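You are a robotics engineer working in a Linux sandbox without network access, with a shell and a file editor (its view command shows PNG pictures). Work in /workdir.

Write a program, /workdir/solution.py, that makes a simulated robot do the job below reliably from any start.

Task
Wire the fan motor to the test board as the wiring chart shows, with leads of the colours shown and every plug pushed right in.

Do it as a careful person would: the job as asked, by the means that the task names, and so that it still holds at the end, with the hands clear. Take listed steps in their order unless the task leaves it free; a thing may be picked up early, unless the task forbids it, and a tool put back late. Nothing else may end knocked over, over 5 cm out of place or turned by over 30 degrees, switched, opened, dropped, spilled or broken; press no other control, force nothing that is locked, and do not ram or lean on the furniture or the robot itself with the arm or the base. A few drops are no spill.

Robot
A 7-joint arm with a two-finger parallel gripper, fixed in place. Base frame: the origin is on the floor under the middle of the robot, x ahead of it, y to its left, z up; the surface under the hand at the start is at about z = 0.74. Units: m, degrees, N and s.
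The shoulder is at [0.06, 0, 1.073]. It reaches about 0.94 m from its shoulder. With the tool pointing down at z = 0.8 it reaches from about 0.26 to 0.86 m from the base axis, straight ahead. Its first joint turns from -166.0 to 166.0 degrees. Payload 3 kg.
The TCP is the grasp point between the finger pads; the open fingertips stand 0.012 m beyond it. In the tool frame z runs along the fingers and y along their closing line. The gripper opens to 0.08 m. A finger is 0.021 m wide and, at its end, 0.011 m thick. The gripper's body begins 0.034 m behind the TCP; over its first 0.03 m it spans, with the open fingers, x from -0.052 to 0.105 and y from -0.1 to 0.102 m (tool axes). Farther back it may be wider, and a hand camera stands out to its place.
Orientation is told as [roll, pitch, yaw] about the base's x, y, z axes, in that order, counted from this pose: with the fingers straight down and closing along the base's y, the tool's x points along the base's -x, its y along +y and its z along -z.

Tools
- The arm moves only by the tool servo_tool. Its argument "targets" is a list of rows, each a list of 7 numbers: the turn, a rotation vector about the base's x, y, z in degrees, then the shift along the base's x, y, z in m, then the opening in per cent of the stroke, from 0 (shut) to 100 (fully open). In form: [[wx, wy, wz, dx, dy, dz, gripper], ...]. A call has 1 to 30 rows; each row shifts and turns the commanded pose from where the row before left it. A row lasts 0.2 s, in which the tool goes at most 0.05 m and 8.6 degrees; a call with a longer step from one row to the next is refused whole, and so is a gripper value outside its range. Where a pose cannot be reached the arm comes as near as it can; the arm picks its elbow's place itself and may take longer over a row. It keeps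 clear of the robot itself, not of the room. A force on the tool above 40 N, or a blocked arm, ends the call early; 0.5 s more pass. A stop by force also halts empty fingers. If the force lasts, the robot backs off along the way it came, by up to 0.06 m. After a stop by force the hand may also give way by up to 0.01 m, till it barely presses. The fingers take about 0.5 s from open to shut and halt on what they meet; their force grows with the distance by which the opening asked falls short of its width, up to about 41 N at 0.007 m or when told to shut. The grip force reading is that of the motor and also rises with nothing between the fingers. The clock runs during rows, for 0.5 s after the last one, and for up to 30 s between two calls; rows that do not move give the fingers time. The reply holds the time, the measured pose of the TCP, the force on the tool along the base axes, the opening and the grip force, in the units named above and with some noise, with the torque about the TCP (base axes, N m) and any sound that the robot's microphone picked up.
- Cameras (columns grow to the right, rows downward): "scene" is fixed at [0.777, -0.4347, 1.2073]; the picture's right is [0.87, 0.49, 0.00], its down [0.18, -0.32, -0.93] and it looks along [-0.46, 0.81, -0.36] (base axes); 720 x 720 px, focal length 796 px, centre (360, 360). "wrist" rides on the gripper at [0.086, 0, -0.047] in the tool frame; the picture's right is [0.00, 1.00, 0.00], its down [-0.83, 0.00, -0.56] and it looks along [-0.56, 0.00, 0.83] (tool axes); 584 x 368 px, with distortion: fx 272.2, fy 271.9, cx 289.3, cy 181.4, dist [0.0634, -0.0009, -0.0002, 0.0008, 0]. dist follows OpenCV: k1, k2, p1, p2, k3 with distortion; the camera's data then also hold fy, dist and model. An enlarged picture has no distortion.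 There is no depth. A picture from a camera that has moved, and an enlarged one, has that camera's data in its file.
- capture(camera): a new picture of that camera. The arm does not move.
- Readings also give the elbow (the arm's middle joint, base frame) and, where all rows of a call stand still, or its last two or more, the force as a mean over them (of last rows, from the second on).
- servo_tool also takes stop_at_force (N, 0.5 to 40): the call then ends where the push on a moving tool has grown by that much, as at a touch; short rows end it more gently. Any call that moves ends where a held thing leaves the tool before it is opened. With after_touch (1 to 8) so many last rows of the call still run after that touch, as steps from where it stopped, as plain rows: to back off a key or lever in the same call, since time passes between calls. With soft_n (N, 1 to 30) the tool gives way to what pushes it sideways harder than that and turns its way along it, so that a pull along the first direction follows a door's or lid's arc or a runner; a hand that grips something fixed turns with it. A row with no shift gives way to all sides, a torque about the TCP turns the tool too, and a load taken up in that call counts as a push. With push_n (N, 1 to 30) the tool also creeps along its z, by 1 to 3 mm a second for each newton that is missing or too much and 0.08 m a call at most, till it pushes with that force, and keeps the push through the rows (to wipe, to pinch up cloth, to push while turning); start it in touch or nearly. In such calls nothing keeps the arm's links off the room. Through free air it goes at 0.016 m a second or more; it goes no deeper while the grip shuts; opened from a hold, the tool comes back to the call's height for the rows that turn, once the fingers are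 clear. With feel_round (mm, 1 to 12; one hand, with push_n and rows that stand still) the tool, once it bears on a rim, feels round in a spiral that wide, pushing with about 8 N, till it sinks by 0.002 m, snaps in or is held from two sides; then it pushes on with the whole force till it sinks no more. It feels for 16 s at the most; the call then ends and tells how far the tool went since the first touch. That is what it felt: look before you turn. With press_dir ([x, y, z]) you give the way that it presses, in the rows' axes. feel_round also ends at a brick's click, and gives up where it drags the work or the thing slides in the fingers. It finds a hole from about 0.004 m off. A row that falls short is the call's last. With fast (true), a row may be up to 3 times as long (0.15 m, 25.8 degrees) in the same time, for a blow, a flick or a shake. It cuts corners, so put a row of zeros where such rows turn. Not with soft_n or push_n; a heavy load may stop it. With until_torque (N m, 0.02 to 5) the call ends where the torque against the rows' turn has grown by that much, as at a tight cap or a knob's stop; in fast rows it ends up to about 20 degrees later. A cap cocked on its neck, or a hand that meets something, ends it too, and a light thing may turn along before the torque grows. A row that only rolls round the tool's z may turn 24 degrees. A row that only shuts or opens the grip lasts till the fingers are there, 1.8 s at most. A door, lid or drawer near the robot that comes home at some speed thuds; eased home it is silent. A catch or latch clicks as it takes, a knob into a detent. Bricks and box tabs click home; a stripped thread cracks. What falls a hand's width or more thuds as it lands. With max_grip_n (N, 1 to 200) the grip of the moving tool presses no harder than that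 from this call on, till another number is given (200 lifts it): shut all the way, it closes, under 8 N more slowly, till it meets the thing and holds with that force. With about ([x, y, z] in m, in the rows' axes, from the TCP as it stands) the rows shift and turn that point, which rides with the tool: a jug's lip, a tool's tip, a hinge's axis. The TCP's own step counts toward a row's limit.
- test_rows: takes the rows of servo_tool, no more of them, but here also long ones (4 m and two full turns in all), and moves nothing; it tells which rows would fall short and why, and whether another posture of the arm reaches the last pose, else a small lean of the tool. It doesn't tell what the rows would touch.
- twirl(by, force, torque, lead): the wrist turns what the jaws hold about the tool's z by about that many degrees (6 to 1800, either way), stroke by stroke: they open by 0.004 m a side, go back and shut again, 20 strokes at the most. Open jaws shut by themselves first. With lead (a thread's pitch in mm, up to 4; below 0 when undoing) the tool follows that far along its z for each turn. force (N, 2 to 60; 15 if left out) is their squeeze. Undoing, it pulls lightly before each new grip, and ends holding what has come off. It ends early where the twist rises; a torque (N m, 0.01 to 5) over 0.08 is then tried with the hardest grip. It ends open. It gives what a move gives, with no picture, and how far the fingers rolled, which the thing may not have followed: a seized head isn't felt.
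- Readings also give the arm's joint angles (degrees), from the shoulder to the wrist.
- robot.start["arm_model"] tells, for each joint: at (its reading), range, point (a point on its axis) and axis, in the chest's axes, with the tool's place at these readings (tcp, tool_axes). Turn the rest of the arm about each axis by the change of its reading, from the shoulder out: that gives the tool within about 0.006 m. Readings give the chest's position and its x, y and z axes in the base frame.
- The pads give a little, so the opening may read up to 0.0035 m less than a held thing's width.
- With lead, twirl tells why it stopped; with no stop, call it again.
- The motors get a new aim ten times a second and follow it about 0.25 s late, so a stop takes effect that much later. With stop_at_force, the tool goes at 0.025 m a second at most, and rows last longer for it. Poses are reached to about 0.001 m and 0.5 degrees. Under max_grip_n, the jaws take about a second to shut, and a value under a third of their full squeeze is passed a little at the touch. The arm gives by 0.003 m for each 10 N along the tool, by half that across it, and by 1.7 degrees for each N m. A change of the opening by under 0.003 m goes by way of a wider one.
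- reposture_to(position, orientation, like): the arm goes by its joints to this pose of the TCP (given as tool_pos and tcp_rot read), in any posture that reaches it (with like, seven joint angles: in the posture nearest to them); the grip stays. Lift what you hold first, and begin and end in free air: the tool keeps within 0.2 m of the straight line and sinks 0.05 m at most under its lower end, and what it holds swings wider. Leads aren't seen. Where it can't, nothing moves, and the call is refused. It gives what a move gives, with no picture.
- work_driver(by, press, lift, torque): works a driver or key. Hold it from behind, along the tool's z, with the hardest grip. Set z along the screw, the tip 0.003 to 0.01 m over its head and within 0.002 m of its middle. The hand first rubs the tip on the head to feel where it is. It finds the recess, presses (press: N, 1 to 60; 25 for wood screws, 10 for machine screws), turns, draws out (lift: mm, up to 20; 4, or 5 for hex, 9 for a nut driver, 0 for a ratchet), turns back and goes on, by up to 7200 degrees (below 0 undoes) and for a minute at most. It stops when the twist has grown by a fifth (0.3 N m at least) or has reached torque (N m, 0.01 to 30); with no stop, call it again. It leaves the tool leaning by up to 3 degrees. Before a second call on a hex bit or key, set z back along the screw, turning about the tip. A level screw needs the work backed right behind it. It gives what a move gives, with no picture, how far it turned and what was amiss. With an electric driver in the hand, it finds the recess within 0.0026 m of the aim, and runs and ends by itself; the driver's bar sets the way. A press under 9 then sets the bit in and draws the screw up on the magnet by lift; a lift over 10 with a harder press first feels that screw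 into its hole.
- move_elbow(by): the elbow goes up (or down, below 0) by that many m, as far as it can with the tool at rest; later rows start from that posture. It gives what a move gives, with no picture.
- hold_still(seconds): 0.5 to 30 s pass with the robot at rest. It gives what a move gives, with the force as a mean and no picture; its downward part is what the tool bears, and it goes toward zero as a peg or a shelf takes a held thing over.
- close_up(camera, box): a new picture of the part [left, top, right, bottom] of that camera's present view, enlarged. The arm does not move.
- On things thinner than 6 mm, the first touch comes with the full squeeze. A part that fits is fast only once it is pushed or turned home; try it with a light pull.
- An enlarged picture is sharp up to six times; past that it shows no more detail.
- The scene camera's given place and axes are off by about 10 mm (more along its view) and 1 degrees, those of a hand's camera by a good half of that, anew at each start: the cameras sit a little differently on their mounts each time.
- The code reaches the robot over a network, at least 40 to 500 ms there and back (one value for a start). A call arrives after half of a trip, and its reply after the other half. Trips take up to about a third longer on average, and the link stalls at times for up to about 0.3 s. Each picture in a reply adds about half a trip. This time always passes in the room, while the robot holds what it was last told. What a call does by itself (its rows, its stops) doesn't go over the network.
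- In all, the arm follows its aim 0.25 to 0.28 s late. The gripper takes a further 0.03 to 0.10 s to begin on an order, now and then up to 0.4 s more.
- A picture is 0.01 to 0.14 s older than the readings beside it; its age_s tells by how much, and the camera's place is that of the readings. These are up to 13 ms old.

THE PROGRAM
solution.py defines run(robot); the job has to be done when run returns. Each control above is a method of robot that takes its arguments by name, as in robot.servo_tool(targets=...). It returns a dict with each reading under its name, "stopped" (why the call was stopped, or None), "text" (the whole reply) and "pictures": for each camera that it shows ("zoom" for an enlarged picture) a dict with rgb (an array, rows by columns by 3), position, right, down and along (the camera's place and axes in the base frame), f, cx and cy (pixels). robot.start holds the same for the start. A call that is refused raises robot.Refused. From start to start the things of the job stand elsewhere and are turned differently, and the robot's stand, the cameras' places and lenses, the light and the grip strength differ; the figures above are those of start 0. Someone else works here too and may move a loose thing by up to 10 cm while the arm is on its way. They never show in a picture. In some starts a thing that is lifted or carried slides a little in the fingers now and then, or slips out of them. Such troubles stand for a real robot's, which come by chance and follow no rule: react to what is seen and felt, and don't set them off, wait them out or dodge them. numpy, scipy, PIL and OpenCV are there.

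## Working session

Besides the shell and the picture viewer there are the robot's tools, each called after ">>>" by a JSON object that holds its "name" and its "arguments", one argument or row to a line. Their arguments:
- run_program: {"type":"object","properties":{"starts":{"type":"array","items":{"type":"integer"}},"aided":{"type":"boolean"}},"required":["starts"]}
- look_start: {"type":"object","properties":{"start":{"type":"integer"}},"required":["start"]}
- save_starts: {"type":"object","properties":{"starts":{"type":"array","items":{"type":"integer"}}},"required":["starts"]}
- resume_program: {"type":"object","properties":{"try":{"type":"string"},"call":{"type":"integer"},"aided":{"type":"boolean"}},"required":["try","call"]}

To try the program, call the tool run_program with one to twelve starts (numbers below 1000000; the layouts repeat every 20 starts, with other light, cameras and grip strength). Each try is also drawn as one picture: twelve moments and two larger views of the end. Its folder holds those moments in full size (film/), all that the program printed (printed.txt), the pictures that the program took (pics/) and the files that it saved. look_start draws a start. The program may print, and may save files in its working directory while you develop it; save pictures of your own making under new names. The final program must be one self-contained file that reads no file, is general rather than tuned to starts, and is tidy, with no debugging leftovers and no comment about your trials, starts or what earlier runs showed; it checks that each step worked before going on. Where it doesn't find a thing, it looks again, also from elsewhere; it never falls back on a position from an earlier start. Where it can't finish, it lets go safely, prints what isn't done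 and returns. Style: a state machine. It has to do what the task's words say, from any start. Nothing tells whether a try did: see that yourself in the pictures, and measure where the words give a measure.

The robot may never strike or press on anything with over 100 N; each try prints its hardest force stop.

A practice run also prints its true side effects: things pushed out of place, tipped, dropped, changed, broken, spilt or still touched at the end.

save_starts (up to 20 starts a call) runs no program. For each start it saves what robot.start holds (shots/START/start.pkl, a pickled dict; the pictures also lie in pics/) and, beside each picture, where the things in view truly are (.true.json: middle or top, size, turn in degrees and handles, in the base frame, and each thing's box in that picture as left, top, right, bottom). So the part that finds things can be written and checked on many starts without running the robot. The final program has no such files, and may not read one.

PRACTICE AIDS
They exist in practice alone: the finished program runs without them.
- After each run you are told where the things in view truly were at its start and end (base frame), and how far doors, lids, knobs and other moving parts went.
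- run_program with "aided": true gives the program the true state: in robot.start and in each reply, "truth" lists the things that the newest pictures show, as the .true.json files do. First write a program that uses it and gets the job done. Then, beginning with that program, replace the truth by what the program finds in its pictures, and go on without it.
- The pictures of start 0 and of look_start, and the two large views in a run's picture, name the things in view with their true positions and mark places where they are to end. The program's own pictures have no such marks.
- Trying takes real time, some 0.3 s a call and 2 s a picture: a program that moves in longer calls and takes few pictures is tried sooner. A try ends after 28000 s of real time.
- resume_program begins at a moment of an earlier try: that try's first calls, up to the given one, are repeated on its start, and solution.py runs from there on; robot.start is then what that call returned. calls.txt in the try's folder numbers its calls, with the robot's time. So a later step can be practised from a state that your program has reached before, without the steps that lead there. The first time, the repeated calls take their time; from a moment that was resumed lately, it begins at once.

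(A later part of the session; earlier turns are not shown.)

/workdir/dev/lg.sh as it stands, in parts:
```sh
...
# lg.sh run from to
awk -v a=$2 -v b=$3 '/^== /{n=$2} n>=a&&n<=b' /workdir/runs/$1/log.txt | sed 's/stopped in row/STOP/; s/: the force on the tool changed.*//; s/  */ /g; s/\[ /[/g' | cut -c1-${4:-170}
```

View /workdir/v/a.png

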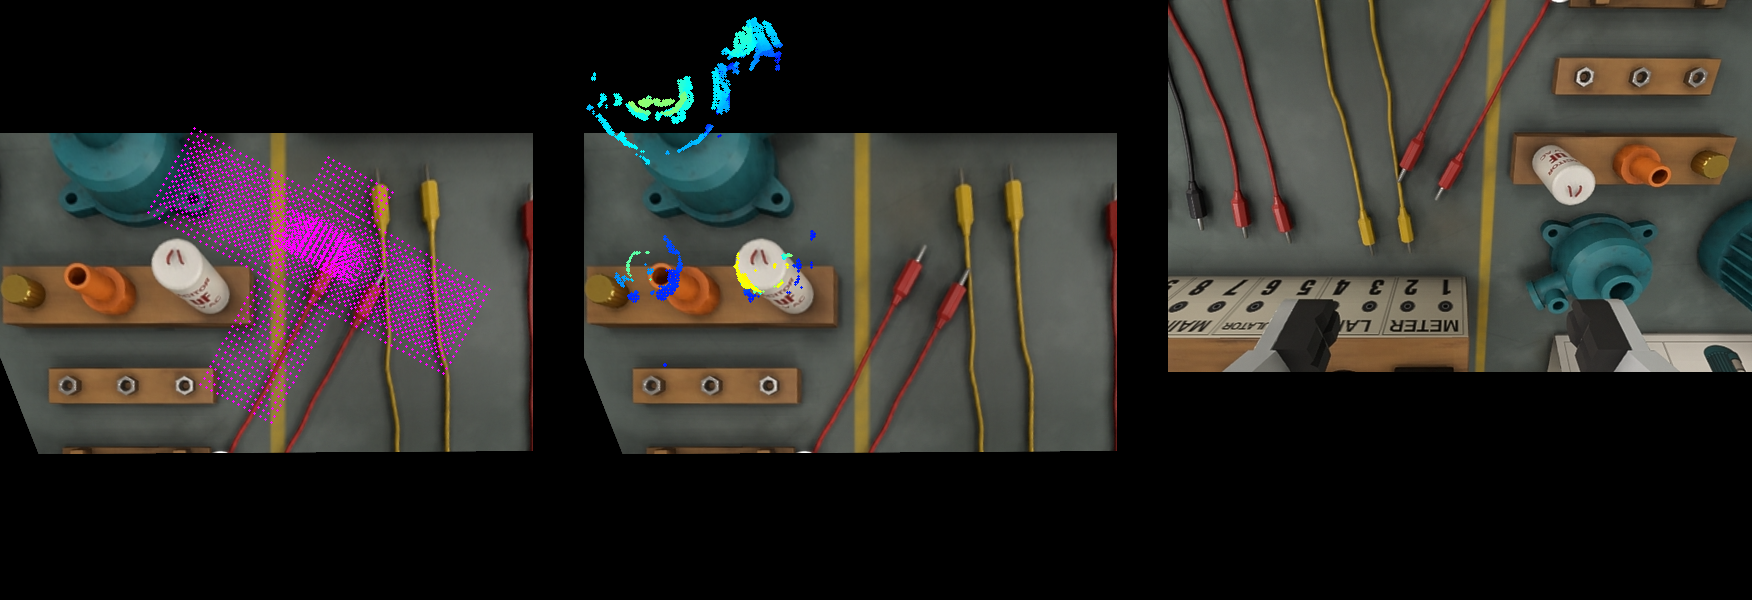

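```bash
cd /workdir; for r in 011_start102 011_start104; do grep -n -B4 -A14 " pop" runs/$r/log.txt | sed 's/stopped in row/STOP/; s/: the force on the tool changed.*//; s/  */ /g' | cut -c1-190; echo; done
```

```text
363-== 108 carry t=731 real=1354
364- t732 p [ -17.5 -411. 53.3] aim-p [-0.5 -0.7 0. ] [-0.1 -6.4 -0.8] F [-0.6 1. 0.3] op 0.0105 45.6 STOP 1
365-!! Setback: the lead caught on something.
366-== 109 put_down t=732 real=1358
367: t734 p [ -46.2 -410.4 53.7] aim-p [-0.8 -0.6 -0.4] [-0.1 -6.5 -0.8] F [ 0.3 0.4 -0.1] op 0.0105 45.3 pop 
368- t742 p [ -47.2 -409.7 68.9] aim-p [ 0.2 -1.3 0.7] [-0.1 -6.5 -0.8] F [-0.1 0.7 0. ] op 0.0105 44.8 
369- t748 p [-159.3 -500.6 70.2] aim-p [-0.7 0.3 -0.2] [-0. -6.5 -0.3] F [-0.5 -0.4 -0.2] op 0.0105 45.0 
370- t751 p [-158.9 -500.3 16.2] aim-p [-1.1 -0.1 -1. ] [-0. -6.5 -0.3] F [-0.8 -0.8 2. ] op 0.0105 45.6 
371- t752 p [-158.9 -500.2 15.8] aim-p [-1.1 -0.1 -0.6] [ 0.1 -6.5 -0.3] F [-0. 0.1 2.4] op 0.0238 0.1 
372-== 110 survey t=752 real=1443
373- r0.85(-105,-324,6;22) r0.81(-152,-433,6;68) r0.76(-81,-475,6;-10) r0.75(-107,-351,6;16) b0.56(-147,-496,21;-1)
374-== 111 choose t=768 real=1479
375- black [-148. -496. 22.] yaw -1 -> 11 cost 1.28 gap 0.017 [ 0. -3. -1.] [-150.6 -496.2 29.5] entry [ 5. -6. 14.] plug in 0.0
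376-== 112 approach t=768 real=1480
377- t777 p [-147.7 -508.4 101.3] aim-p [2.1 6.1 3.7] [ 0.1 -3.2 -1. ] F [ 0. -0.9 -0.1] op 0.0795 0.1 
378-== 113 reach t=777 real=1490
379- t779 p [-144.9 -502.3 78.5] aim-p [-0.7 -0. -0.5] [ 0. -3.4 -1.3] F [ 0.3 -0.1 -0.3] op 0.0002 34.8 
380- t781 p [-144.8 -501.6 44.8] aim-p [-1.5 -0.8 -1.7] [-0. -3.3 -1.4] F [-0. 0.1 0. ] op 0.0002 34.7 
381- t782 p [-149.7 -496.3 44.1] aim-p [-2.4 -0.7 -2.2] [-0.1 -3.4 -1.3] F [-0.5 -0.5 0.4] op 0.0002 34.2 

588-== 183 carry t=1465 real=2676
589- t1466 p [ -18.3 -411.9 52.5] aim-p [ 2.3 -1.1 -0. ] [-0. -8.2 -0.8] F [ 0.9 0.1 -0.4] op 0.0107 31.0 STOP 1
590-!! Setback: the lead caught on something.
591-== 184 put_down t=1466 real=2679
592: t1468 p [ -48.7 -410.8 52.5] aim-p [ 1.7 -1.1 0. ] [-0. -8.2 -0.8] F [ 0.8 -0.3 0.4] op 0.0107 31.3 pop 
593- t1478 p [ -48.5 -411. 69.6] aim-p [ 1.5 -0.9 0.4] [ 0. -8.2 -0.9] F [ 0.6 0.6 -0.4] op 0.0107 31.1 
594- t1482 p [-107.6 -457.2 69.6] aim-p [0. 0. 0.] [-0. -8.3 -0.3] F [ 3.5 2.5 -0.5] op 0.0107 30.7 STOP 10
595- t1483 p [-110.2 -459.5 66.4] aim-p [0. 0. 0.] [-0. -8.3 -0.3] F [ 5.9 2.6 -1.7] op 0.0107 31.3 STOP 2
596- t1485 p [-109.5 -457.1 66. ] aim-p [-0.7 -2.4 0.4] [ 0.1 -8.3 -0.2] F [ 3.4 4.3 -1.3] op 0.0223 0.0 
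597-== 185 survey t=1485 real=2765
598-!! The plug has come out of socket 12.
599- r0.90(-297,-343,6;-161) r0.88(-182,-103,6;125) r0.80(-73,-64,9;108) b0.37(-81,-464,6;-48)
600-== 186 choose t=1522 real=2867
601- red [-297. -343. 6.] yaw -162 -> 12 cost 2.86 gap 0.024 [ 0. -6. 18.] [-298.5 -343.8 17.2] entry [-1. -0. 11.] turn round 2.5
602-== 187 approach t=1522 real=2872
603- t1538 p [-299.8 -344.1 102.1] aim-p [ 0.3 -0.1 2.9] [-0.3 -5.7 17.9] F [-0.5 0.5 -0.2] op 0.0791 0.1 
604-== 188 reach t=1538 real=2883
605- t1540 p [-300.1 -343.7 74.2] aim-p [ 0.5 -0.4 3.8] [-0.5 -5.8 18.1] F [ 0.1 -0.2 -0.2] op 0.0001 22.5 
606- t1543 p [-297.9 -345.1 29.7] aim-p [-1.2 0.5 2.1] [-0.5 -5.8 18.1] F [ 0.2 -0.2 -0.6] op 0.0001 22.2 
```

```bash
cd /workdir; cat src/20_board.py
```

```text
# ---------------------------------------------------------------- the sockets

def find_discs(view):
    """Pixel centres and widths of the dark oval spots in a picture."""
    grey = cv2.GaussianBlur(view.rgb.astype(np.float32).mean(2), (0, 0), 0.6)
    size = int(view.f * 0.13) | 1
    paper = cv2.morphologyEx(grey, cv2.MORPH_CLOSE, np.ones((size, size), np.uint8))
    dark = ndimage.binary_fill_holes(grey < 0.62 * paper)
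    labels, _ = ndimage.label(dark)
    discs = []
    for index, (rows, cols) in enumerate(ndimage.find_objects(labels), 1):
        if min(rows.start, cols.start) < 3 or rows.stop > grey.shape[0] - 3 or cols.stop > grey.shape[1] - 3:
            continue
        window = np.s_[rows.start - 3:rows.stop + 3, cols.start - 3:cols.stop + 3]
        spot = (labels[window] == index).astype(np.uint8)
        outline = max(cv2.findContours(spot, cv2.RETR_EXTERNAL, cv2.CHAIN_APPROX_NONE)[0], key=len)
        if not 12 <= len(outline) <= 3 * size:
            continue
        centre, widths, angle = cv2.fitEllipse(outline)
        if min(widths) < max(3.0, 0.35 * max(widths)):
            continue
        turn = cv2.getRotationMatrix2D((0, 0), angle, 1)[:, :2]
        radii = np.linalg.norm((outline[:, 0] - centre) @ turn.T / widths * 2, axis=1)
        if np.abs(radii - 1).max() * min(widths) / 2 > 0.8 + 0.02 * min(widths):
            continue
        kernel = np.ones((3, 3), np.uint8)
        grown = cv2.dilate(spot, kernel)
        light = np.median(grey[window][cv2.dilate(grown, kernel) > grown])
        deep = np.percentile(grey[window][spot > 0], 30)
        weight = np.clip((light - grey[window]) / max(light - deep, 1.0), 0, 1) * grown
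        weight[cv2.erode(spot, kernel) > 0] = 1
        row, col = ndimage.center_of_mass(weight)
        discs.append((col + cols.start - 3, row + rows.start - 3, max(widths) + 1))
    return np.array(discs).reshape(-1, 3)


def socket_candidates(view):
    """Where the spots of a socket's size would be if they stood at a socket's height."""
    discs = find_discs(view)
    points = view.on_level(discs[:, :2], SOCKET_HEIGHT)
    widths = discs[:, 2] * view.depth(points) / view.f
    return points[(widths > 0.7 * DISC_WIDTH) & (widths < 1.45 * DISC_WIDTH)]


def socket_rows(points, eye_place):
    """Unbroken rows of points at the sockets' pitch, longest first: (middle, facing, count)."""
    runs = []
        if abs(np.linalg.norm(b - a) / SOCKET_PITCH - 1) > 0.15:
            continue
        run = [a, b]
        while True:
            off = np.linalg.norm(points - run[-1] - (run[-1] - a) / (len(run) - 1), axis=1)
            if off.min() > 0.003:
                break
            run.append(points[off.argmin()])
        if len(run) >= 3:
            runs.append(np.array(run))
    rows, taken = [], np.full((1, 3), np.inf)
    for run in sorted(runs, key=len, reverse=True):
        if np.linalg.norm(run[:, None] - taken, axis=2).min() > 0.008:
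            taken = np.vstack([taken, run])
            facing = np.cross(UP, np.polyfit(np.arange(len(run)), run, 1)[0])
            facing *= np.sign(facing @ (run[0] - eye_place))
            rows.append((run.mean(0), np.degrees(np.arctan2(facing[1], facing[0])), len(run)))
    return rows


def socket_places(boxes):
    """Sockets 1 to 14, from x, y, z and yaw of the middle of each box's row."""
    places = []
    for (x, y, z, yaw), count in zip(boxes, BOX_SOCKETS):
        offsets = (np.arange(count) - (count - 1) / 2) * SOCKET_PITCH
        places.append(np.array([x, y, z]) + offsets[:, None] * heading(yaw - 90))
    return np.vstack(places)


def calibrate(views, boxes):
    """Fit the camera's mount and the two boxes to the sockets seen from many poses."""
    discs = [find_discs(view) for view in views]
    state = np.r_[np.zeros(6), np.ravel(boxes)]

    def predicted(values):
        places = socket_places(values[6:].reshape(2, 4))
        for view in views:
            view.set_mount(values[:6])
        return places, [view.project(places) for view in views]

    def misfit(values):
        pixels = predicted(values)[1]
        errors = [(pixels[v][s] - seen) * 280 / views[v].f for v, s, seen in matches]
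        return np.r_[np.ravel(errors), values[:3] / 0.05, values[3:6] / 0.05]

    for reach in (0.016, 0.012, 0.005, 0.002):
        places, pixels = predicted(state)
        matches = []
        for v in range(len(views)):
            for s, place in enumerate(places):
                scale = views[v].depth(place) / views[v].f
                off = np.linalg.norm(discs[v][:, :2] - pixels[v][s], axis=1) * scale
                off[np.abs(discs[v][:, 2] * scale / DISC_WIDTH - 1.1) > 0.35] = np.inf
                if len(off) and scale > 0 and off.min() < reach:
                    matches.append((v, s, discs[v][off.argmin(), :2]))
        if len(matches) < 12:
            raise Trouble("too few sockets were seen")
        scales = np.r_[np.full(6, 1e-3), [1e-3, 1e-3, 1e-3, 0.1] * 2]
        fit = least_squares(misfit, state, loss="cauchy", f_scale=40 * reach + 0.3, x_scale=scales)
        state = fit.x
    error = np.median(np.abs(fit.fun[:-6]))
    unsure = 0.2 * np.sqrt(np.diag(np.linalg.pinv(fit.jac.T @ fit.jac))[:3].max())
    if error > 0.3 or unsure > 0.0005 or len({s for _, s, _ in matches}) < sum(BOX_SOCKETS):
        raise Trouble("the sockets' pictures do not agree")
    return state[:6], state[6:].reshape(2, 4), (float(error), float(unsure), len(matches))


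def look_wide(eye):
    return [eye.look(box) for box in ((0, 90, 320, 290), (264, 90, 584, 290))]


def rows_in(views):
    return socket_rows(np.vstack([socket_candidates(view) for view in views]), views[-1].position)


def look_for_row(arm, eye):
    """Turn about the base, high over the bench, till a row of sockets shows."""
    position = arm.pose[0]
    first = now = np.degrees(np.arctan2(position[1], position[0]))
    for offset in (0, -35, 35, -70, 70, -110, 110):
        azimuth = np.clip(first + offset, -140, 140)
        arc = np.linspace(now, azimuth, int(abs(azimuth - now) / 15) + 2)[1:]
        arm.move(*[(0.38 * heading(a) + 0.30 * UP, attitude(a, -12)) for a in arc], rest=1)
        now = azimuth
        rows = rows_in(look_wide(eye))
        if rows and rows[0][2] >= 4:
            return rows[0]
    raise Trouble("the test board was not found")


def find_boxes(arm, eye):
    """Stand before the sockets and tell the board's row of ten from the motor's row of four."""
    middle, yaw, _ = look_for_row(arm, eye)
    left = heading(yaw + 90)
    middle = middle - np.clip(middle @ left, -0.15, 0.15) * left
    views = []
    for aside in (0.0, -0.1, 0.1, -0.2, 0.2):
        place = middle - 0.23 * heading(yaw) + aside * left + 0.25 * UP
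        arm.move(pose_for_camera(place, attitude(yaw, -5)), rest=2)
        views += look_wide(eye)
        rows = [row for row in rows_in(views) if abs(wrap(row[1] - yaw)) < 20]
        for board, motor in itertools.permutations(rows, 2):
            if (board[2], motor[2]) == BOX_SOCKETS and abs((board[0] - motor[0]) @ heading(yaw)) < 0.1:
                return views, np.array([[*board[0], board[1]], [*motor[0], motor[1]]])
    raise Trouble("not all the sockets were found")


def measure_board(arm, eye):
    """Find the sockets, calibrate the camera on them, and set the arm's frame at socket 1."""
    views, boxes = find_boxes(arm, eye)
    middle, yaw = socket_places(boxes).mean(0), boxes[0, 3]
    for left, turn, pitch, roll, back, over in ((0.10, -35, 0, 0, 0.16, 0.17), (0.12, 0, 0, 22, 0.14, 0.17),
                                                (0.00, 0, 14, 0, 0.10, 0.20), (-0.10, 0, 0, -22, 0.14, 0.17),
                                                (-0.08, 35, 0, 0, 0.16, 0.17), (-0.12, -30, 0, 0, 0.16, 0.16),
                                                (0.00, 0, -14, 0, 0.19, 0.13)):
        target = middle + left * heading(yaw + 90)
        place = target - back * heading(yaw + turn) + over * UP
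        arm.move(pose_for_camera(place, attitude(yaw + turn, pitch, roll)), rest=3)
        views.append(eye.look())
    eye.mount, boxes, error = calibrate(views, boxes)
    places = socket_places(boxes) + arm.frame.origin
    frame = Frame(places[0] - SOCKET_HEIGHT * UP, boxes[0, 3])
    arm.use_frame(frame)
    yaws = np.repeat(wrap(boxes[:, 3] - boxes[0, 3]), BOX_SOCKETS)
    return {n + 1: (frame.pose(place, np.eye(3))[0], yaws[n]) for n, place in enumerate(places)}
```

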